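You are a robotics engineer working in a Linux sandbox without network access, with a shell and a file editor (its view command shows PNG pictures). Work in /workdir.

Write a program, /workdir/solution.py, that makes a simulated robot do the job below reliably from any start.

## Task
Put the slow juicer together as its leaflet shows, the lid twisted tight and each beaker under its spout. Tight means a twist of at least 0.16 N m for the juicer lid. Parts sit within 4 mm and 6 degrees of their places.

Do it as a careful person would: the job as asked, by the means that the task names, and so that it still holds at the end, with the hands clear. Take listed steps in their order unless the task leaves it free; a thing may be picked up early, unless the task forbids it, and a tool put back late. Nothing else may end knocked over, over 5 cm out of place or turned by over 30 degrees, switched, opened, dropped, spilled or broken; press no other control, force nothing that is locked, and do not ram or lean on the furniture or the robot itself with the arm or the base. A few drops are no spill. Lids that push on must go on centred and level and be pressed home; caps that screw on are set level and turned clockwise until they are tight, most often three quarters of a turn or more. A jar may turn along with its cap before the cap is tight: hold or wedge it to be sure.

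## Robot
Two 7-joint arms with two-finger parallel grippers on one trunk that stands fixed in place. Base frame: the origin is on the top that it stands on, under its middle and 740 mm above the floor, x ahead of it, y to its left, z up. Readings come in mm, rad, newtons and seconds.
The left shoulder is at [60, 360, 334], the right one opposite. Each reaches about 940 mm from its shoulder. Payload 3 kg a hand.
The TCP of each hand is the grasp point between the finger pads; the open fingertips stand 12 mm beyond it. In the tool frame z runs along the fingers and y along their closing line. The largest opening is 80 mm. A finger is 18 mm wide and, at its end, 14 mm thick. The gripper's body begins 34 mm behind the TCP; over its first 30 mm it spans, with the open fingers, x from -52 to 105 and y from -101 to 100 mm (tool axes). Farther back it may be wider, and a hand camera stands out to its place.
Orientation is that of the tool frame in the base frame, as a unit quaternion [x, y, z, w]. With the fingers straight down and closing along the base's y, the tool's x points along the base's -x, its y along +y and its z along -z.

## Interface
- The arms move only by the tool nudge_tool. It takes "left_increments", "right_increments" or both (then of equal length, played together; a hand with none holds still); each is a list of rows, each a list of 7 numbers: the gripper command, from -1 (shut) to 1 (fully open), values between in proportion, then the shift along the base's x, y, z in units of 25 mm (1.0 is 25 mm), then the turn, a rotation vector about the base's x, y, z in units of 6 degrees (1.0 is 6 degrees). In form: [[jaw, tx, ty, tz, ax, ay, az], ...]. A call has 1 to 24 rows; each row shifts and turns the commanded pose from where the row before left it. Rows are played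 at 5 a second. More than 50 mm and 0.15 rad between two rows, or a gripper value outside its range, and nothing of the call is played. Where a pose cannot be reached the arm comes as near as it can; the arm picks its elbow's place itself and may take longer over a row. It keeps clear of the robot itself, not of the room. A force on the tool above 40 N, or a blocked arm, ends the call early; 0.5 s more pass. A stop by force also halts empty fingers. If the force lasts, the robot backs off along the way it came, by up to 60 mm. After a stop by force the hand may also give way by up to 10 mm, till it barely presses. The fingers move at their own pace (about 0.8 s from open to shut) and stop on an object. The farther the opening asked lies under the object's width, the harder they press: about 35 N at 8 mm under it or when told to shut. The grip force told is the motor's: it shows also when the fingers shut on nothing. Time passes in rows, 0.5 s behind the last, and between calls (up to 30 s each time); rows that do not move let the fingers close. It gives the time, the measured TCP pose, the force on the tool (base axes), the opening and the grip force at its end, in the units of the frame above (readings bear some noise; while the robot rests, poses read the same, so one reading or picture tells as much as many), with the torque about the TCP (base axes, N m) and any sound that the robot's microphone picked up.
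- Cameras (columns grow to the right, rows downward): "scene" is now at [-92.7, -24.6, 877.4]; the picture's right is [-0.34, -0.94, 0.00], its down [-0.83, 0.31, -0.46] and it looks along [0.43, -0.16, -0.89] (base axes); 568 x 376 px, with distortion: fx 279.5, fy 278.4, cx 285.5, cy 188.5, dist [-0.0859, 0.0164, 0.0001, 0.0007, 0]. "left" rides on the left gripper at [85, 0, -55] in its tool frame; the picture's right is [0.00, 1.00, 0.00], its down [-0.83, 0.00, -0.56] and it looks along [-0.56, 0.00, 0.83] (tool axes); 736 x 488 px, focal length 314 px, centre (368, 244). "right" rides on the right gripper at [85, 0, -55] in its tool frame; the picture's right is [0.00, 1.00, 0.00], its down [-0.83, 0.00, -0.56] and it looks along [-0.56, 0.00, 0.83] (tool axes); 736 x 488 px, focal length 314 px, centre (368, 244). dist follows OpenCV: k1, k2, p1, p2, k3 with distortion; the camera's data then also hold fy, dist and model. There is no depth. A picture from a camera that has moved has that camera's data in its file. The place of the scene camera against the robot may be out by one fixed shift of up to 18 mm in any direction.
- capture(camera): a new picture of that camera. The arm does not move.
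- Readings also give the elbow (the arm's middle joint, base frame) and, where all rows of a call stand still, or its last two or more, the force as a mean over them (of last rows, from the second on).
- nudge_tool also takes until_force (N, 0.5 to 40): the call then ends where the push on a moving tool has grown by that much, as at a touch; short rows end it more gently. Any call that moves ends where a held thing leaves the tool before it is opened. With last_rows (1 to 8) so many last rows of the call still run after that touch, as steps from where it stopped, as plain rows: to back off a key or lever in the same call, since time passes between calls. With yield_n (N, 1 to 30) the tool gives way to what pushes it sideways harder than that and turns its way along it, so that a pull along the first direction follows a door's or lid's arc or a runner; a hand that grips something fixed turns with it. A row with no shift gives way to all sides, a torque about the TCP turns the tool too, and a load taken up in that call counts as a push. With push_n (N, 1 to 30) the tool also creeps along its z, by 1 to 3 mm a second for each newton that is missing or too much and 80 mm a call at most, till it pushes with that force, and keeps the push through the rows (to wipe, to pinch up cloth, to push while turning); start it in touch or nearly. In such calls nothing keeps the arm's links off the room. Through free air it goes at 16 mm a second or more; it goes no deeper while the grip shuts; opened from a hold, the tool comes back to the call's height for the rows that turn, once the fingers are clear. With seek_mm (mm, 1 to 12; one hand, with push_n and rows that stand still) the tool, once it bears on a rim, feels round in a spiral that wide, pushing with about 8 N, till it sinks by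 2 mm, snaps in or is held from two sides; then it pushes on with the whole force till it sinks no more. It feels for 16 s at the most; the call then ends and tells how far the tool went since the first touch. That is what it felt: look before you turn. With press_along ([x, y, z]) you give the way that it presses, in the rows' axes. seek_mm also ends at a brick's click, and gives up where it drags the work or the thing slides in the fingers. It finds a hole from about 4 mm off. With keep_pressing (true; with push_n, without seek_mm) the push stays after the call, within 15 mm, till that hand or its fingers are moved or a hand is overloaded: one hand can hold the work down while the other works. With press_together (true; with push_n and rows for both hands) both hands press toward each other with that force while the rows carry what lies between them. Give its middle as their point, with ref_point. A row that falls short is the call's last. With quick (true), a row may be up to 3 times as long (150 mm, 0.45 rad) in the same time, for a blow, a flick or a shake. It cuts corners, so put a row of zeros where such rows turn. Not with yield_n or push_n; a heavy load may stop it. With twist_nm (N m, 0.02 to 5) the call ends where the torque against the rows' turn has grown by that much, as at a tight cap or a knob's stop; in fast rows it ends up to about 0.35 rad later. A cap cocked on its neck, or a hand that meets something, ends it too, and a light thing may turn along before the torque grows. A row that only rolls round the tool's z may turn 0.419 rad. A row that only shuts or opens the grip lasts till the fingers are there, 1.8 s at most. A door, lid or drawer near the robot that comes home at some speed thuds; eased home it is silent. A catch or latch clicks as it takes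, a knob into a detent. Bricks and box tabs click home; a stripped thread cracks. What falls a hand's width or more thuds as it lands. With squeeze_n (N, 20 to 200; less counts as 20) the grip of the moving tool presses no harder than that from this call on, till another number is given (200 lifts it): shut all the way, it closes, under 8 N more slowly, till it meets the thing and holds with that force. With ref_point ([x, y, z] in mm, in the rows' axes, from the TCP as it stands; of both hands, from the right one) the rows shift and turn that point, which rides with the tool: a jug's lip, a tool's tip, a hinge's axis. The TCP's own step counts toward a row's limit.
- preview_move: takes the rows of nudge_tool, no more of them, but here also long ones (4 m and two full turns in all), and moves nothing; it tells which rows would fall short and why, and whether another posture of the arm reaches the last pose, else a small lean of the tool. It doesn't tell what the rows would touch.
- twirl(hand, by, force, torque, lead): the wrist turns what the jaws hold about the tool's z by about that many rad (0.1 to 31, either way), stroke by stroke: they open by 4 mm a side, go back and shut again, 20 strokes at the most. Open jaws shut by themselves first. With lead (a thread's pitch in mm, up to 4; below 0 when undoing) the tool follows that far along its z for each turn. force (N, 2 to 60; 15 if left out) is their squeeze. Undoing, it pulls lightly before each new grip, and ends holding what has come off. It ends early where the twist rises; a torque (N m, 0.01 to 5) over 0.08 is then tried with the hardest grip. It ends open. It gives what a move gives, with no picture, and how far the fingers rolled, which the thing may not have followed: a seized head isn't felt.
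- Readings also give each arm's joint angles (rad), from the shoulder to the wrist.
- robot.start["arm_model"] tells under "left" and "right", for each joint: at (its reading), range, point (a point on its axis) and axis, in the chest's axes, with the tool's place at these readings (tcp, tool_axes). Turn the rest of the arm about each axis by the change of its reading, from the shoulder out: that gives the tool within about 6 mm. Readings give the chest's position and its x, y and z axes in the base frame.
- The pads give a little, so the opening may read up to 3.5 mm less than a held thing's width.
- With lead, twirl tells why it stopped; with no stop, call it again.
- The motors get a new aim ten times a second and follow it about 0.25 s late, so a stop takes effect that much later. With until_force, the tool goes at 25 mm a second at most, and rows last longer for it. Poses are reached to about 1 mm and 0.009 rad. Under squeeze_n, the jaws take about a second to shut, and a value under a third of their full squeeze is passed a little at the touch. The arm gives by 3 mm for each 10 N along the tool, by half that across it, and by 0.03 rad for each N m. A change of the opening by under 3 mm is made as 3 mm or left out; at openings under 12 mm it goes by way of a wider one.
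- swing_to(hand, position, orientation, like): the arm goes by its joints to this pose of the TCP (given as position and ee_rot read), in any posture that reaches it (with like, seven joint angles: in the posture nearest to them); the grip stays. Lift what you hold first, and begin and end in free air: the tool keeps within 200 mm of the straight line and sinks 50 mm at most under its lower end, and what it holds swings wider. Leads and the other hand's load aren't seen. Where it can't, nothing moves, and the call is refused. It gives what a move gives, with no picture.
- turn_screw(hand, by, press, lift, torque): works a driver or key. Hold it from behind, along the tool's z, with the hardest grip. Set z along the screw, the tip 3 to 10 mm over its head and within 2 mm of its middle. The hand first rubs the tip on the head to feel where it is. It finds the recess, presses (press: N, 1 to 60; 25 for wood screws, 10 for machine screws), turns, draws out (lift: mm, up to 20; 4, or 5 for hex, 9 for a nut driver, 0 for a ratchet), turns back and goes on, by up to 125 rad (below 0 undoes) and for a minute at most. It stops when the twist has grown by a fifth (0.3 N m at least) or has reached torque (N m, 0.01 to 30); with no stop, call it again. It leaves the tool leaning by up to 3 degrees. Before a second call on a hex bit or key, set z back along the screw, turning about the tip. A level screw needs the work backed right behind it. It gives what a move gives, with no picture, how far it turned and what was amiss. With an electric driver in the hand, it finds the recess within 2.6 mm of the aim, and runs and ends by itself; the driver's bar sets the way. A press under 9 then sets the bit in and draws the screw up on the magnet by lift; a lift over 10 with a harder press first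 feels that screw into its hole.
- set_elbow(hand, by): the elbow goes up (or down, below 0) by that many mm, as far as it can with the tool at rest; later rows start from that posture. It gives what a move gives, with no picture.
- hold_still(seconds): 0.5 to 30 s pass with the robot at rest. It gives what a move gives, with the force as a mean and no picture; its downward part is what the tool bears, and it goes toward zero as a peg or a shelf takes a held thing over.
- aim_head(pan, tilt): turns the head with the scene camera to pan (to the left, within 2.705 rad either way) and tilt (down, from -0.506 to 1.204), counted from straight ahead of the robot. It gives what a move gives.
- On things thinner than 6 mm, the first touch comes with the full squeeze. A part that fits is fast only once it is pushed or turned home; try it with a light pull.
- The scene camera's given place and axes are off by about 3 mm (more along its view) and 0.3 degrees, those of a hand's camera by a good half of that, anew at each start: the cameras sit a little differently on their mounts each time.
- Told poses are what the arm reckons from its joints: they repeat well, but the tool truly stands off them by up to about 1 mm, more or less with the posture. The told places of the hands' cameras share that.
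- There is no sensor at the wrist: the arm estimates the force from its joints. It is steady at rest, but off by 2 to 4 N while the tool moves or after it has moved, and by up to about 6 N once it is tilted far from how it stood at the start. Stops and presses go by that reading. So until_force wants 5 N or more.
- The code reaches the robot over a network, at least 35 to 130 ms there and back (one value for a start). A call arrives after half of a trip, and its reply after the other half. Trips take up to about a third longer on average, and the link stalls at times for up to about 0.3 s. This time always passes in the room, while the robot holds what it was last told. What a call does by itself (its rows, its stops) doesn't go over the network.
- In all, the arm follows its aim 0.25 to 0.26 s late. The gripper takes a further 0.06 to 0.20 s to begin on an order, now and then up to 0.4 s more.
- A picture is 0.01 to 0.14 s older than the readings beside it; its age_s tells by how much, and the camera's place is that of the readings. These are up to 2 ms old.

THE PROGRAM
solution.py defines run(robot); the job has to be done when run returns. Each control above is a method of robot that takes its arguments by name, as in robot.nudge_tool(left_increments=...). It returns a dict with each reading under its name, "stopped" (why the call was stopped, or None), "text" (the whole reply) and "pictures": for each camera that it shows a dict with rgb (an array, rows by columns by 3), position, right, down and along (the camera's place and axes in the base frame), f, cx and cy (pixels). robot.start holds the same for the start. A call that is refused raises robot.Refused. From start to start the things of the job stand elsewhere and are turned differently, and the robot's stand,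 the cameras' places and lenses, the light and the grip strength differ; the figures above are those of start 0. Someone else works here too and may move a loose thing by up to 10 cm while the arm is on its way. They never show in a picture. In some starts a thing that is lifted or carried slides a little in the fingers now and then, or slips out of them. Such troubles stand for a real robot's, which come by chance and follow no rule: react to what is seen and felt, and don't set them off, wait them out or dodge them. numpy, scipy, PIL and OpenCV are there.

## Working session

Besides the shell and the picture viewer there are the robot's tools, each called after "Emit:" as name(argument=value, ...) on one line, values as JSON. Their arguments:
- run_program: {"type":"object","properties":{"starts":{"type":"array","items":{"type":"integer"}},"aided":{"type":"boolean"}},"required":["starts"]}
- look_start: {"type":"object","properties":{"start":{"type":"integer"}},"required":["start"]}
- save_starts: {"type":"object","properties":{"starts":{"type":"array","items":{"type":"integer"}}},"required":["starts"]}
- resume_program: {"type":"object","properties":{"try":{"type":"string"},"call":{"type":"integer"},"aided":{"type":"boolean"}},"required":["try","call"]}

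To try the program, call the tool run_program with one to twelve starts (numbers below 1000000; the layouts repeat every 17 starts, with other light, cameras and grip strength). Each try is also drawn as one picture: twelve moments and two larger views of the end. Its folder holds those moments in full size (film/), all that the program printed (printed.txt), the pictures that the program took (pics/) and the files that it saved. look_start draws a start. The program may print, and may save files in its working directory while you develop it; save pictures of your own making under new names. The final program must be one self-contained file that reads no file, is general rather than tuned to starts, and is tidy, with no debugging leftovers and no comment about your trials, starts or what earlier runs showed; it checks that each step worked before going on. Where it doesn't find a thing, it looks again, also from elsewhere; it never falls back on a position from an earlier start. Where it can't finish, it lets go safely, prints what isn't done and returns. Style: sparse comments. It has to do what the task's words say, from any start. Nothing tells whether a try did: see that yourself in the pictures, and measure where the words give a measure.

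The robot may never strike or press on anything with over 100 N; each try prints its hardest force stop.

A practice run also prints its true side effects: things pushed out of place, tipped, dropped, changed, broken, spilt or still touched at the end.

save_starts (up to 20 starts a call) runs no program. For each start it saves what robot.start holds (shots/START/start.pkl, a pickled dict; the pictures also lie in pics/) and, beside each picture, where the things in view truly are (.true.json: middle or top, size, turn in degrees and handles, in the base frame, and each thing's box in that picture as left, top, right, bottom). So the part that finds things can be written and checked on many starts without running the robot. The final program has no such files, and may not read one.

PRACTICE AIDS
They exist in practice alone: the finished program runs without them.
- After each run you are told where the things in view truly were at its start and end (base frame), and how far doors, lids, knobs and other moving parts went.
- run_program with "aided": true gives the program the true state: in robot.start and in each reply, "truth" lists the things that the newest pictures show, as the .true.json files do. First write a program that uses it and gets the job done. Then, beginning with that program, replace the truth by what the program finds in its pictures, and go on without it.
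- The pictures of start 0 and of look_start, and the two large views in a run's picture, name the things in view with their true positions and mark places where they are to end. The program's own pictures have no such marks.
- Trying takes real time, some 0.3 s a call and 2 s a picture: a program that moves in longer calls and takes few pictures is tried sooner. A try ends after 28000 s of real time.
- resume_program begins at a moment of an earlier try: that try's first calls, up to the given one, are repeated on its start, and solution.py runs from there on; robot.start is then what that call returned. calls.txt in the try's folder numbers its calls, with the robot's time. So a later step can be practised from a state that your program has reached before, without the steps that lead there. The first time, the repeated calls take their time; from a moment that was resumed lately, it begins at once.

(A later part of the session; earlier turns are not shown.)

```bash
cd /workdir && ls && wc -l src/*.py && cat b.sh mk.sh && cat src/e_plan.py
```

```text
b.sh
dev
mk.sh
pics
runs
shots
solution.py
src
start0
tab.py
   103 src/a_head.py
   205 src/b_parts.py
   212 src/c_kin.py
   195 src/d_rig.py
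    42 src/dbg.py
   267 src/e_plan.py
   313 src/f_see.py
    98 src/g_find.py
   276 src/h_scene.py
   441 src/i_job.py
    37 src/x_drop.py
    93 src/x_lib.py
    98 src/x_mech.py
    20 src/x_probe.py
    23 src/x_survey.py
    12 src/x_t.py
    78 src/x_topple.py
  2513 total
#!/bin/bash
cd /workdir; ./mk.sh a_head dbg b_parts c_kin d_rig e_plan f_see g_find h_scene i_job "$@" && python -m pyflakes solution.py 2>/dev/null; OMP_NUM_THREADS=1 python -c "
exec(open('/workdir/solution.py').read()); P=juicer_parts(); print([(p.name,p.host) for p in P.values() if p.host!='base'] and 'built')"
#!/bin/bash
cd /workdir; cat $(for n in "$@"; do echo src/$n.py; done) > solution.py; python -c "import ast;ast.parse(open('/workdir/solution.py').read())"


# ---------------------------------------------------------------- choosing how to take and set down a part

CARRY_HEIGHT = 140.0
YAWS = np.arange(24) * 15 * DEG
# How far the hand must be able to roll clockwise over the seat, and how far it had better.
ROLLS = {"auger": (80 * DEG, 80 * DEG), "lid": (70 * DEG, 230 * DEG)}


@dataclass
class Way:
    """A way down to a tool pose from a posture at its top. stretch and offset lead to its one bend and to its top."""
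    hand: str
    tool: Pose
    stretch: np.ndarray
    offset: np.ndarray
    top: np.ndarray
    cost: float

    @property
    def bend(self):
        return Pose(self.tool.position + self.stretch, self.tool.axes)


@dataclass
class Grasp:
    grip: Grip
    tool: Pose                  # in the part's frame


@dataclass
class Plan:
    """How to take a part, the poses on the table to put it in if not in its seat, and in which other shape."""
    grasp: Grasp
    take: Way
    places: list = None
    shape: Part = None


def grasps(part, grip, tilt):
    """A leaning hand keeps its lower fingertip corner as high as an upright one has its tips, and near the middle."""
    for yaw in np.pi * (tilt > 0) + np.array([0, 16, -16, 32, -32]) * DEG if part.on_side else YAWS:
        axes = tool_frame(yaw, tilt)
        corner = axes @ (-9 * np.sign(tilt), 0, 12)
        middle = axes @ (-3 * np.sign(tilt), 0, 7)
        for side in (1, -1) if grip.radius else (0,):
            tool = Pose(at_height(side * grip.radius * axes[:, 1] - middle, grip.height - 12 - corner[2]), axes)
            if not part.on_side:
                yield Grasp(grip, tool)
            elif lowest(placed_spheres(part.lying @ tool, finger_spheres(grip.opening()))) > 3:
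                yield Grasp(grip, part.lying @ tool)


def part_spheres(part):
    """Spheres round a part, in its frame."""
    radius = min(part.radius, 22.0)
    angles = np.arange(12) * np.pi / 6
    heights = np.linspace(radius * 0.7, max(part.height - radius * 0.7, radius * 0.7), 2)
    ring = part.radius - radius
    return np.array([(ring * np.cos(a), ring * np.sin(a), z, radius + 2) for a in angles for z in heights])


def roll_room(rig, hand, q, posts):
    """How far the last joint can roll the tool clockwise from each posture."""
    angles = np.arange(0, 250, 20) * DEG
    rolled = (q[:, None] + angles[:, None] * np.eye(7)[6] * MIRROR[hand][1]).reshape(-1, 7)
    clear = (joint_room(rolled) > 0.08) & (clearance(rig.room, hand, rolled, PARKED, NOTHING, posts) > 5)
    return angles[np.cumprod(clear.reshape(len(q), -1), 1).sum(1).clip(1) - 1]


def way_down(rig, hand, tool, rise, tips, touched, roll=None, slanted=False, stretch=LAST_STRETCH * UP):
    """The best way down to a tool pose, or None. The tips may come near the touched parts."""
    q = postures(hand, tool, 40)
    q = q[joint_room(q) > 0.06]
    if not len(q):
        return None
    near = [part for part in rig.parts if part.pose and norm((part.pose.position - tool.position)[:2]) < 450]
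    posts = rig.posts(part for part in near if part not in touched), rig.posts(part for part in touched if not part.on_side)
    cost = awkwardness(hand, q) + 3 * rig.distrust(hand, tool)
    best = np.argsort(cost)[:40]
    gap = clearance(rig.room, hand, q[best], PARKED, tips[0], *posts)
    q, cost = q[best][gap > 2], (cost[best] + np.clip(20 - gap, 0, None) / 10)[gap > 2]
    if roll and len(q):
        room = roll_room(rig, hand, q, posts[0])
        q, cost = q[room >= roll[0]], (cost + np.clip(roll[1] - room, 0, None))[room >= roll[0]]
    if not len(q):
        return None
    best = np.argsort(cost)[:12]
    lower = follow(hand, q[best], stretch, 2)
    # Close to a shoulder there may be no way straight up.
    outward = min(((tool.position - SHOULDER * m) * (1, 1, 0) for m in MIRROR.values()), key=norm)
    slants = [(0, 0)] + ([(100, 0), (130, 0.9), (130, -0.9)] if slanted and norm(outward) < 340 else [])
    for length, turn in slants:
        offset = at_height(stretch + length * rot(2, turn) @ outward / norm(outward), rise)
        path = np.concatenate([lower, follow(hand, lower[-1], offset - stretch, 4)])
        gaps = clearance(rig.room, hand, path.reshape(-1, 7), PARKED, tips[int(length > 0)], *posts).reshape(6, -1)
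        slack, jump = joint_room(path).min(0), np.abs(np.diff(path, axis=0)).max((0, 2))
        total = (cost[best] + np.clip(25 - gaps.min(0), 0, None) / 10 + np.clip(0.2 - slack, 0, None) * 10
                 + np.clip(jump - 0.15, 0, None) * 6 + length / 200)
        total[(gaps.min(0) < 2) | (gaps[-1] < 6) | (slack < 0.04) | (jump > 0.5)] = np.inf
        if np.isfinite(total.min()):
            return Way(hand, tool, stretch, offset, path[-1, total.argmin()], total.min())
    return None


def best_first(pairs):
    return sorted((pair for pair in pairs if pair[1]), key=lambda pair: pair[1].cost)


def ways_to_take(rig, part, pose, hand, grip, tilt):
    """(grasp, way) for each clear way to take a part that stands at the pose."""
    under = [other for other in rig.parts if other.pose and pose.position[2] > 4 and apart(other.pose, pose) < 260
             and post_gap(pose.position[None], np.zeros(1), other.standing_posts()) < 60]
    rise = max([CARRY_HEIGHT] + [post[3] + 35 for post in rig.posts(other for other in under if other is not part)])
    rise, fingers, ways = max(rise - pose.position[2], 70), finger_spheres(grip.opening()), []
    for grasp in grasps(part, grip, tilt):
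        loaded = np.vstack([fingers, placed_spheres(grasp.tool.inverse, part_spheres(part))])
        tool = pose @ grasp.tool
        stretch = LAST_STRETCH * (-tool.axes[:, 2] if part.on_side else UP)
        ways.append((grasp, way_down(rig, hand, tool, rise, (fingers, loaded), [part] + under, slanted=True, stretch=stretch)))
    return best_first(ways)


def ways_to_seat(rig, part, hand, grasp, seat, stack):
    """(part's pose, way) for each clear way to bring a held part to its seat."""
    touched = [other for other in stack if not any(part.seat[:2]) or other.seat[:2] == part.seat[:2]]
    rise = max(other.pose.position[2] + other.height for other in stack) + 35 - seat.position[2]
    poses = [seat @ upright((0, 0, 0), yaw) for yaw in (np.arange(0, 6.2, part.period) if part.period else YAWS)]
    tips = [finger_spheres(grasp.grip.opening(releasing=True))]
    return best_first((pose, way_down(rig, hand, pose @ grasp.tool, rise, tips, touched, ROLLS.get(part.name)))
                      for pose in poses)


def ways_to_table(rig, hand, grasp, places):
    tips = [finger_spheres(grasp.grip.opening(releasing=True))]
    return best_first((pose, way_down(rig, hand, pose @ grasp.tool, CARRY_HEIGHT, tips, [])) for pose in places)


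def direct_plan(rig, part, pose, seat, stack):
    """The best plan that brings a part from a pose to its seat in one grip, and its cost."""
    best, least = None, np.inf
    for tilt in np.array(part.grips[0].tilts) * DEG:
        for hand in HANDS:
            if least < 2.5 + 5 * abs(tilt):
                continue
            for grasp, take in ways_to_take(rig, part, pose, hand, part.grips[0], tilt)[:20 if part.period else 1]:
                for _, put in ways_to_seat(rig, part, hand, grasp, seat, stack)[:1]:
                    cost = take.cost + put.cost + 5 * abs(tilt)
                    if cost < least:
                        best, least = Plan(grasp, take), cost
    return best, least


def open_spots(rig, part):
    """Free spots on the table, each as poses in all turns; the roomy ones that both hands reach come first."""
    spots = flat_grid((180, rig.room.side + 120), (rig.room.front - 120, rig.room.edge - 80), 30, 10).reshape(-1, 1, 3)
    radius = np.array([part.radius])
    posts = rig.posts(other for other in rig.parts if other is not part)
    room = np.minimum(post_gap(spots, radius, posts), rig.room.gap(spots, radius))
    spots, worth = spots[:, 0] * (1, 1, 0), np.minimum(room, 70) - norm(spots[:, 0, :2] - (380, 0)) / 8
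    chosen = []
    for i in np.argsort(-worth):
        if room[i] > 22 and all(norm(spots[i] - other) > 90 for other in chosen):
            chosen.append(spots[i])
    return [[upright(spot, yaw) for yaw in YAWS] for spot in chosen]


@contextmanager
def lifted(part):
    """Plans as if the part were off the table."""
    pose, part.pose = part.pose, None
    try:
        yield
    finally:
        part.pose = pose


def plan_move(rig, part, seat, stack):
    """A plan that seats the part, or else one that brings it to a better spot on the table."""
    best, least = direct_plan(rig, part, part.pose, seat, stack)
    if least < 8:
        return best
    takes = [(way.cost + 4 * abs(tilt) + 0.5 * i, grasp, way) for hand in HANDS for i, grip in enumerate(part.grips)
             for tilt in np.array(grip.tilts) * DEG
             for grasp, way in ways_to_take(rig, part, part.pose, hand, grip, tilt)[:1]]
    with lifted(part):
        for places in open_spots(rig, part)[:6]:
            for cost, grasp, take in sorted(takes, key=lambda entry: entry[0])[:3]:
                for there, put in ways_to_table(rig, take.hand, grasp, places)[:1]:
                    if cost + put.cost + 1 < least:
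                        total = cost + put.cost + direct_plan(rig, part, there, seat, stack)[1]
                        if total < least:
                            best, least = Plan(grasp, take, places), total
            if best and best.places:
                break
    return best


def turned_into(shape, part, grasp):
    """A grasp on a lying part in the frame of another of its shapes, the hand leaning away from the part's top."""
    tool = part.lying.inverse @ grasp.tool
    tool = upright((0, 0, 0), -np.arctan2(tool.axes[1, 2], tool.axes[0, 2])) @ tool
    return Grasp(grasp.grip, shape.lying @ tool if shape.lying else tool)


def all_takes(rig, part, pose, grips):
    return best_first(pair for hand in HANDS for grip in grips for tilt in np.array(grip.tilts) * DEG
                      for pair in ways_to_take(rig, part, pose, hand, grip, tilt))


def plan_turning(rig, part, pose, shapes):
    """A plan that gives a part that lies at the pose the first of the shapes that it can be given."""
    takes, spots = all_takes(rig, part, pose, part.grips[:1]), open_spots(rig, part)[:6]
    for shape in shapes:
        for grasp, take in takes:
            held = turned_into(shape, part, grasp)
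            if held.tool.axes[2, 2] < -0.3 and lowest(placed_spheres(held.tool, PALM)) > 2:
                for places in spots:
                    if any(put.cost < 7 for _, put in ways_to_table(rig, take.hand, held, places)):
                        return Plan(grasp, take, places, shape)
    return None


def plan_raising(rig, part, shapes):
    """A plan that turns a lying part as far toward upright as it goes, or else one that lays it where it can be turned."""
    shapes = list(takewhile(lambda shape: shape.lying is not part.lying, shapes))
    plan = plan_turning(rig, part, part.pose, shapes)
    if plan:
        return plan
    takes = all_takes(rig, part, part.pose, part.grips)[:3]
    with lifted(part):
        for places in open_spots(rig, part)[:4]:
            for grasp, take in takes:
                for there, put in ways_to_table(rig, take.hand, grasp, places[::3]):
                    turning = put.cost < 7 and plan_turning(rig, part, there, shapes)
                    if turning and turning.take.cost < 5:
                        return Plan(grasp, take, [there])
    return None


def way_to_push(rig, part, rear, push):
    """The best way for the shut fingers to come down behind a point of a lying part and push it along, or None."""
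    ways = []
    for axes in (tool_frame(yaw, tilt * DEG) for yaw in YAWS for tilt in (0, 25, -25, 45)):
        palm = placed_spheres(Pose(rear, axes), PALM)
        if post_gap(palm[:, :3], palm[:, 3], part.standing_posts()) > 1:
            ways += [way_down(rig, hand, Pose(rear + push, axes), CARRY_HEIGHT, [finger_spheres(0)], [part],
                              stretch=-push * (1 + 32 / norm(push))) for hand in HANDS]
    return min(filter(None, ways), key=lambda way: way.cost, default=None)


def plan_push(rig, part):
    """A way that pushes a part which lies in a tight spot about lengthwise to where it can be taken, or None."""
    pose, half, offers = part.pose, abs(part.lying.position[0]), []
    with lifted(part):
        posts = [*rig.posts(rig.parts), *ROBOT_FEET]
        for end, turn, length in product((half, -half), (0, 25, -25), (40, 80, 130)):
            push = np.sign(end) * length * rot(2, turn * DEG) @ pose.axes[:, 0]
            path, none = pose.point((end, 0, 5)) + np.outer((0.3, 0.6, 1), push), np.zeros(3)
            there = Pose(pose.position + push, pose.axes)
            if min(post_gap(path, none, posts), rig.room.gap(path, none)) > 22 and there.position[0] > 20:
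                takes = all_takes(rig, part, there, part.grips)
                offers += [(way.cost + abs(turn) / 25, end, push) for _, way in takes[:1]]
    ways = (way_to_push(rig, part, pose.point((-end, 0, part.height - 26)), push)
            for _, end, push in sorted(offers, key=lambda offer: offer[0]))
    return next(filter(None, ways), None)
```

```bash
cd /workdir && cat src/i_job.py
```

```text
# ---------------------------------------------------------------- the job

TOUCH = 6.0
SQUEEZE = 25.0
# How far above its seat a part may stay while held: the squashed seal, the lid till turned, the hopper on the fingertips.
PROUD = {"seal": 9.0, "lid": 5.5, "hopper": 9.0}
AUGER_WINDOW = 9.5 * DEG
THREAD_DEPTH, THREAD_TURN = 3.3, np.pi
TIGHT = 0.25


class Job:
    def __init__(self, robot):
        self.parts = juicer_parts()
        self.base = self.parts["base"]
        self.rig = Rig(robot, list(self.parts.values()))
        self.scene = Scene(self.rig, self.parts)
        self.as_picked = None
        self.lid = "off"

    def seat_of(self, part):
        """Where a part belongs, about centred on its host."""
        host = self.parts[part.host]
        off = (self.scene.fitted[host].position - host.seat) * (0.7, 0.7, 0)
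        return self.base.pose @ upright(part.seat + off)

    def held_pose(self, part):
        hand, grasp = self.scene.carried[part]
        return self.rig.pose(hand) @ grasp.tool.inverse

    def feels(self, hand, grip):
        """Whether the fingers are on a part."""
        if grip.kind == "soft":
            return self.rig.read(hand, "grasp_force") > 0.6
        return grip.fits(self.rig.read(hand, "opening"))

    def close(self, hand, grip):
        """Takes hold. Returns whether the fingers meet the part."""
        opening = {"soft": grip.width - 8, "inside": grip.width + 9}.get(grip.kind, 0)
        self.rig.set_jaws(hand, opening, SQUEEZE if grip.kind == "across" else 200)
        debug("closed", grip.kind, grip.width, self.rig.read(hand, "opening"), self.rig.read(hand, "grasp_force"))
        return self.feels(hand, grip)

    def check_place(self, part, planned, hand):
        """Looks whether a part still stands where its grip was planned, and returns the view."""
        scene = self.scene
        view = scene.look(hand)
        if agreement([view], part, part.pose, others=scene.around(part))[1] > 0.25 and not scene.spot(part, view):
            raise Lost("it is not where it was seen")
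        if apart(part.pose, planned) > 10 or abs(wrap(part.pose.yaw - planned.yaw)) > 12 * DEG:
            raise Trouble("it has been moved")
        return view

    def rise(self, way):
        if self.rig.glide(way.hand, way.bend, step=10):
            self.rig.glide(way.hand, way.bend, step=10)
        self.rig.glide(way.hand, Pose(way.tool.position + way.offset, way.tool.axes), step=25)

    def grip(self, part, plan):
        rig, scene, way, grasp = self.rig, self.scene, plan.take, plan.grasp
        hand, planned = way.hand, part.pose
        rig.park(other_hand(hand))
        rig.set_jaws(hand, grasp.grip.opening())
        if not rig.enter(way):
            raise Trouble("the arm found no way to it")
        neighbours = [(other.name, other.pose) for other in scene.around(part)]
        scene.review(self.check_place(part, planned, hand), [part])
        if any(apart(self.parts[name].pose, pose) > 10 for name, pose in neighbours):
            raise Trouble("something near it has been moved")
        try:
            for last in (False, True):
                for _ in range(2):
                    way.tool = part.pose @ grasp.tool
                    goal = way.tool if last else way.bend
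                    if not rig.glide(hand, goal, step=8, until_force=TOUCH) or apart(rig.pose(hand), goal) < 2:
                        break
                    debug("stopped on the way down", rig.pose(hand).position - way.tool.position)
                    self.check_place(part, planned, hand)
                if apart(rig.pose(hand), goal) > 3:
                    raise Lost("the hand was stopped on its way down")
                if not last:
                    self.check_place(part, planned, hand)
            if not scene.stands(part, scene.look(hand)):
                self.check_place(part, planned, hand)
            if not self.close(hand, grasp.grip):
                rig.set_jaws(hand, grasp.grip.opening())
                raise Lost("the fingers did not get hold of it")
        except Trouble:
            rig.failed.append((hand, way.tool))
            if rig.pose(hand).position[2] < way.bend.position[2] + 5:
                self.rise(way)
            raise
        self.as_picked = grasp
        scene.carried[part] = hand, Grasp(grasp.grip, part.pose.inverse @ rig.pose(hand))
        rig.load[hand] = placed_spheres(rig.pose(hand).inverse @ part.pose, part_spheres(part))
        part.pose = None

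    def check_hold(self, part):
        """Looks at a carried part, and returns the view."""
        hand, grasp = self.scene.carried[part]
        view = self.scene.look(hand)
        if not self.feels(hand, grasp.grip):
            debug("SLIP", part.name, self.rig.read(hand, "opening"), self.rig.read(hand, "grasp_force"), self.held_pose(part).position, truly(part))
            self.put_out_of_hand(part, upright(at_height(self.held_pose(part).position, 0)))
            raise Lost("it slipped out of the fingers")
        self.scene.see_hold(part, view)
        return view

    def put_out_of_hand(self, part, pose):
        hand, _ = self.scene.carried.pop(part)
        self.rig.load[hand] = NOTHING
        part.pose = pose

    def regard_as(self, part, shape):
        """Takes a carried part for another of its shapes, so that it is put down that way."""
        hand, grasp = self.scene.carried[part]
        self.scene.carried[part] = hand, turned_into(shape, part, grasp)
        self.as_picked = turned_into(shape, part, self.as_picked)
        part.assume(shape)

    def bring(self, part, pose, **options):
        hand, grasp = self.scene.carried[part]
        return self.rig.glide(hand, pose @ grasp.tool, **options)

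    def centre(self, part, pose):
        """Takes out what is left of the tool's level error."""
        hand, _ = self.scene.carried[part]
        for _ in range(2):
            error = (pose.position - self.held_pose(part).position) * (1, 1, 0)
            if 0.25 < norm(error) < 4:
                self.rig.glide(hand, Pose(self.rig.aim[hand].position + error, self.rig.aim[hand].axes), until_force=TOUCH)

    def lower(self, part, pose):
        """Lowers a part till it bears. Returns how far it then stands above the pose."""
        hand, _ = self.scene.carried[part]
        stopped = self.rig.lift(hand, pose.position[2] - 3 - self.held_pose(part).position[2], step=4, until_force=TOUCH)
        debug("lowered", part.name, self.held_pose(part).position - pose.position, self.rig.read(hand, "force"), bool(stopped))
        return self.held_pose(part).position[2] - pose.position[2]

    def let_go(self, part, rise):
        hand, grasp = self.scene.carried[part]
        pose = self.held_pose(part)
        self.rig.lift(hand, 0.7)
        released = grasp.grip.opening(releasing=True)
        # A ring held from inside jumps if the fingers leave it at once.
        for opening in np.linspace(self.rig.jaw[hand], released, 7)[1:] if grasp.grip.kind == "inside" and released else [released]:
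            self.rig.set_jaws(hand, opening)
        self.put_out_of_hand(part, upright(pose.position, pose.yaw * bool(part.period)))
        self.rig.lift(hand, rise, step=15)

    def put_back(self, part, way):
        self.rig.glide(way.hand, way.bend, step=25)
        self.rig.glide(way.hand, way.tool, step=4, until_force=TOUCH)
        self.let_go(part, 0)
        self.rise(way)

    def set_aside(self, part, spots=()):
        """Puts a carried part down on one of the spots, or else on any open one."""
        rig, scene = self.rig, self.scene
        for places in [*spots, *open_spots(rig, part)[:8]]:
            hand, grasp = scene.carried[part]
            ways = ways_to_table(rig, hand, grasp, places) or ways_to_table(rig, hand, self.as_picked, places)
            way = next((way for _, way in ways[:2] if rig.enter(way)), None)
            if not way:
                continue
            scene.review(self.check_hold(part), [])
            if post_gap(places[0].position[None], np.array([part.radius]), rig.posts(rig.parts)) < 8:
                continue
            if not rig.glide(hand, way.tool.raised(25), step=8, until_force=TOUCH):
                rig.glide(hand, way.tool.raised(-3), step=4, until_force=TOUCH)
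            height = rig.pose(hand).position[2] - way.tool.position[2]
            debug("put down", part.name, height)
            if height < 22:
                self.let_go(part, CARRY_HEIGHT - height)
                part.pose = upright(at_height(part.pose.position, 0), part.pose.yaw)
                if part.lying:
                    scene.find(part, part.pose.position)
                return
            rig.lift(hand, CARRY_HEIGHT - height, step=20)
        raise Trouble("there is no place to put it down")

    def hover(self, part):
        """Brings a carried part centred over its seat. Returns its pose in the seat, and the height of the way's top."""
        rig, scene = self.rig, self.scene
        hand, _ = scene.carried[part]
        confirmed = False
        for _ in range(4):
            seat = self.seat_of(part)
            ways = ways_to_seat(rig, part, hand, scene.carried[part][1], seat, list(scene.fitted))[:3]
            pose, way = next((pair for pair in ways if rig.enter(pair[1])), (None, None))
            if not way:
                raise Trouble("the arm found no way to its seat")
            turn, top = seat.inverse @ pose, way.offset[2]
            tops = [post[3] for post in rig.posts(scene.fitted) if norm(post[:2] - seat.position[:2]) < post[2] + part.posts[0][2]]
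            for height in (top, min(max(tops) - seat.position[2] + 14, top)):
                if height < top - 1:
                    self.bring(part, pose.raised(height), step=8, until_force=TOUCH)
                if not (scene.base_stays(self.check_hold(part)) or confirmed):
                    break
                pose = self.seat_of(part) @ turn
            else:
                self.bring(part, pose.raised(height), step=4, until_force=TOUCH)
                self.centre(part, pose)
                return pose, top
            rig.lift(hand, seat.position[2] + top - self.held_pose(part).position[2], step=20)
            confirmed = scene.follow_base(hand)
        raise Trouble("the base does not stay where it is seen")

    def insert(self, part, pose):
        """Lowers a part into its seat, feeling round the aim if it bears too early. Returns whether it is down."""
        hand, grasp = self.scene.carried[part]
        changes = [upright((0, 0, 0), angle * DEG) for angle in (2.5, -2.5) if part.name == "bowl"]
        if grasp.grip.kind != "soft":
            changes += [upright(1.5 * rot(2, angle * DEG)[0]) for angle in (0, 180, 90, 270)]
        for change in changes:
            if self.lower(part, pose) < PROUD.get(part.name, 2.5):
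                return True
            self.rig.lift(hand, 4)
            aim = (pose @ change).raised(self.held_pose(part).position[2] - pose.position[2])
            self.bring(part, aim, until_force=TOUCH)
            self.centre(part, aim)
        return self.lower(part, pose) < PROUD.get(part.name, 2.5)

    def mesh_auger(self, part, pose):
        """Tries turns till the auger drops over the shaft, then centres it in its play. Returns whether it is down."""
        hand, _ = self.scene.carried[part]

        def drops(angle):
            turned = pose @ upright((0, 0, 0), -angle)
            self.rig.lift(hand, pose.position[2] + 18 - self.held_pose(part).position[2], step=8)
            self.bring(part, turned.raised(18))
            self.centre(part, turned)
            return self.lower(part, turned) < 4

        self.bring(part, pose.raised(18), step=8, until_force=TOUCH)
        angles = np.array([10, 25, 40, 55, 70]) * DEG
        results = [drops(angles[0])]
        for angle in angles[1:]:
            results.append(drops(angle))
            if results[-1] != results[0]:
                break
        else:
            return results[0]
        low, high = angle - 15 * DEG, angle
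        for _ in range(2):
            middle = (low + high) / 2
            low, high = (middle, high) if drops(middle) == results[0] else (low, middle)
        return drops((low + high) / 2 + (-AUGER_WINDOW if results[0] else AUGER_WINDOW))

    def roll(self, hand, angle, **options):
        tool = self.rig.aim[hand]
        self.rig.glide(hand, Pose(tool.position, rot(2, angle) @ tool.axes), **options)

    def tighten(self, part):
        """Turns the lid clockwise under a light push till its twist has risen; one that stays high is turned back."""
        rig = self.rig
        hand, grasp = self.scene.carried[part]
        down = max(self.seat_of(part).position[2], self.held_pose(part).position[2] - THREAD_DEPTH)
        turned, rolled, firm = 0.0, 0.0, False
        free, twists = [rig.read(hand, "torque")[2]], []
        self.lid = "on the thread"
        while not firm and turned < 3 * THREAD_TURN:
            step = (20 if turned < 0.75 * THREAD_TURN else 8) * DEG
            posts = rig.posts(other for other in rig.parts if other not in self.scene.fitted)
            if roll_room(rig, hand, rig.joints(hand)[None], posts)[0] < step:
                rig.lift(hand, 1)
                rig.set_jaws(hand, grasp.grip.opening(releasing=True))
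                self.roll(hand, min(rolled, 2.0), turn_step=0.3)
                rig.lift(hand, -1)
                rolled = max(rolled - 2.0, 0)
                if not self.close(hand, grasp.grip):
                    return
            self.roll(hand, -step, turn_step=0.07, push_n=5, press_along=[0, 0, -1])
            turned, rolled = turned + step, rolled + step
            twists.append(rig.read(hand, "torque")[2])
            height = self.held_pose(part).position[2] - down
            if height > 1:
                free.append(twists[-1])
            firm = turned > 1.08 * THREAD_TURN and np.mean(twists[-3:]) - np.median(free) > TIGHT
            debug("twist", turned / DEG, twists[-1], height, rig.read(hand, "force"), rig.pose(hand).position)
        if firm and height < 1.5:
            self.lid = "tight"
        else:
            self.roll(hand, rolled, turn_step=0.1, push_n=2, press_along=[0, 0, -1])
            self.lid = "off"

    def seat(self, part):
        """Brings a carried part into its seat. Returns how far the hand has to rise from there."""
        hand, _ = self.scene.carried[part]
        for _ in range(3):
            pose, top = self.hover(part)
            if self.mesh_auger(part, pose) if part.name == "auger" else self.insert(part, pose):
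                return top
            self.rig.lift(hand, pose.position[2] + top - self.held_pose(part).position[2], step=10)
        raise Trouble("it does not go into its seat")

    def judge(self, part, view, tolerance, least=0.33):
        """Measures a part on the juicer and counts it as fitted if it sits right. Returns whether it shows there."""
        seat = self.seat_of(part)
        seen = self.scene.see_on_juicer(part, seat, view, least)
        if seen:
            part.pose, place = levelled(part, seen), self.base.pose.inverse @ seen
            turn = wrap(place.yaw, part.period) if part.period else 0
            debug("PLACE", part.name, place.position - part.seat, place.lean / DEG, turn / DEG, self.lid, truly(part))
            sits = apart(seen, seat) < tolerance and max(place.lean, abs(turn)) < 1.4 * tolerance * DEG
            if sits and (part.name != "lid" or self.lid == "tight"):
                self.scene.fitted[part] = place
        return seen is not None

    def finish(self, part, rise, tolerance):
        """Tightens the lid, lets go of a seated part and checks it."""
        hand, _ = self.scene.carried[part]
        if part.name == "lid":
            self.tighten(part)
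        tool = self.rig.pose(hand)
        self.let_go(part, min(rise, 70))
        view = self.scene.look(hand)
        self.rig.lift(hand, max(rise - 70, 0))
        if not self.scene.base_stays(view):
            self.scene.follow_base(hand)
        if not self.judge(part, view, tolerance):
            raise Lost("it is not seen in its seat")
        if part not in self.scene.fitted:
            self.rig.failed.append((hand, tool))
            raise Trouble("it does not sit right")

    def recover(self, part, tolerance):
        """Looks for a part in its seat, if it was last known near there, and else on the table."""
        seat = self.seat_of(part)
        if not part.lying and norm((part.pose.position - seat.position)[:2]) < 80:
            for view in islice(self.scene.looks_round(seat.point(part.height * UP), 230), 2):
                if self.judge(part, view, tolerance, least=0.44):
                    return
        self.scene.find(part, part.pose.position)

    def push_clear(self, part):
        """Pushes a lying part out of a spot where no grip on it is clear."""
        rig = self.rig
        way = part.on_side and plan_push(rig, part)
        if not way:
            raise Lost("no grip on it is clear")
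        debug("PLAN push", part.name, way.hand, way.tool.position, way.stretch, way.cost)
        rig.park(other_hand(way.hand))
        rig.set_jaws(way.hand, 0, SQUEEZE)
        if not rig.enter(way):
            raise Trouble("the arm found no way to it")
        self.check_place(part, part.pose, way.hand)
        if rig.glide(way.hand, way.bend, step=8, until_force=TOUCH) or rig.glide(way.hand, way.tool, step=4, until_force=TOUCH):
            rig.failed.append((way.hand, way.tool))
        self.rise(way)
        self.scene.find(part, way.tool.position)

    def move(self, part, tolerance):
        """Takes a part to its seat, or to a spot from which it can be brought there."""
        rig, scene = self.rig, self.scene
        if part.lying:
            plan = plan_raising(rig, part, scene.shapes[part])
        else:
            plan = plan_move(rig, part, self.seat_of(part), list(scene.fitted))
        if not plan:
            return self.push_clear(part)
        debug("PLAN", part.name, plan.take.hand, part.grips.index(plan.grasp.grip), np.arcsin(plan.grasp.tool.axes[2, 0]) / DEG, plan.take.cost, plan.take.offset, plan.places and plan.places[0].position, rig.state["time"])
        self.grip(part, plan)
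        if part.name == "lid" and self.lid != "off":
            return self.finish(part, plan.take.offset[2], tolerance)
        self.rise(plan.take)
        self.check_hold(part)
        if plan.grasp.grip.kind == "knob" and apart(scene.carried[part][1].tool, plan.grasp.tool) > 4.5:
            self.put_back(part, plan.take)
            raise Lost("it slid in the fingers")
        if plan.shape:
            self.regard_as(part, plan.shape)
        if plan.places:
            return self.set_aside(part, [plan.places])
        self.finish(part, self.seat(part), tolerance)

    def install(self, part):
        lost = False
        for attempt in range(14):
            tolerance = 2.8 if attempt < 5 else 4.0
            try:
                if part in self.scene.carried:
                    self.check_hold(part)
                    self.set_aside(part)
                elif lost:
                    self.recover(part, tolerance)
                else:
                    self.move(part, tolerance)
                lost = False
            except (Trouble, self.rig.robot.Refused) as trouble:
                print(f"{part.name}: {trouble}")
                debug("TROUBLE", part.name, trouble)
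                lost = isinstance(trouble, Lost)
                for hand in HANDS:
                    self.rig.rise_clear(hand)
            if part in self.scene.fitted:
                return
        raise Failure(f"the {part.name} could not be put in its place")

    def inspect(self):
        """The parts on the outside that no longer show in their seats."""
        scene = self.scene
        doubtful = [self.parts[name] for name in ("pulp", "strainer", "lid", "hopper", "pusher")]
        for view in islice(scene.looks_round(self.base.pose.point(170 * UP), 330), 4):
            doubtful = [part for part in doubtful if not scene.stands(part, view, blind=False)]
            debug("inspect", [part.name for part in doubtful])
            if not doubtful:
                break
        return doubtful

    def withdraw(self):
        """Puts down whatever is still held, and takes both arms to their rest."""
        for part in list(self.scene.carried):
            with suppress(Trouble):
                self.set_aside(part)
            if part in self.scene.carried:
                self.lower(part, Pose(np.zeros(3)))
                self.let_go(part, CARRY_HEIGHT)
        for hand in HANDS:
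            with suppress(Trouble):
                self.rig.rise_clear(hand)
                self.rig.park(hand)

    def run(self):
        doubtful = []
        try:
            self.scene.survey()
            for part in list(self.parts.values())[1:]:
                self.install(part)
            doubtful = self.inspect()
        except (Trouble, Failure) as trouble:
            print(f"stopped: {trouble}")
        self.withdraw()
        missing = [part.name for part in self.parts.values() if part not in self.scene.fitted or part in doubtful]
        print("not in place: " + ", ".join(missing) if missing else "the juicer is assembled")


def run(robot):
    Job(robot).run()
```

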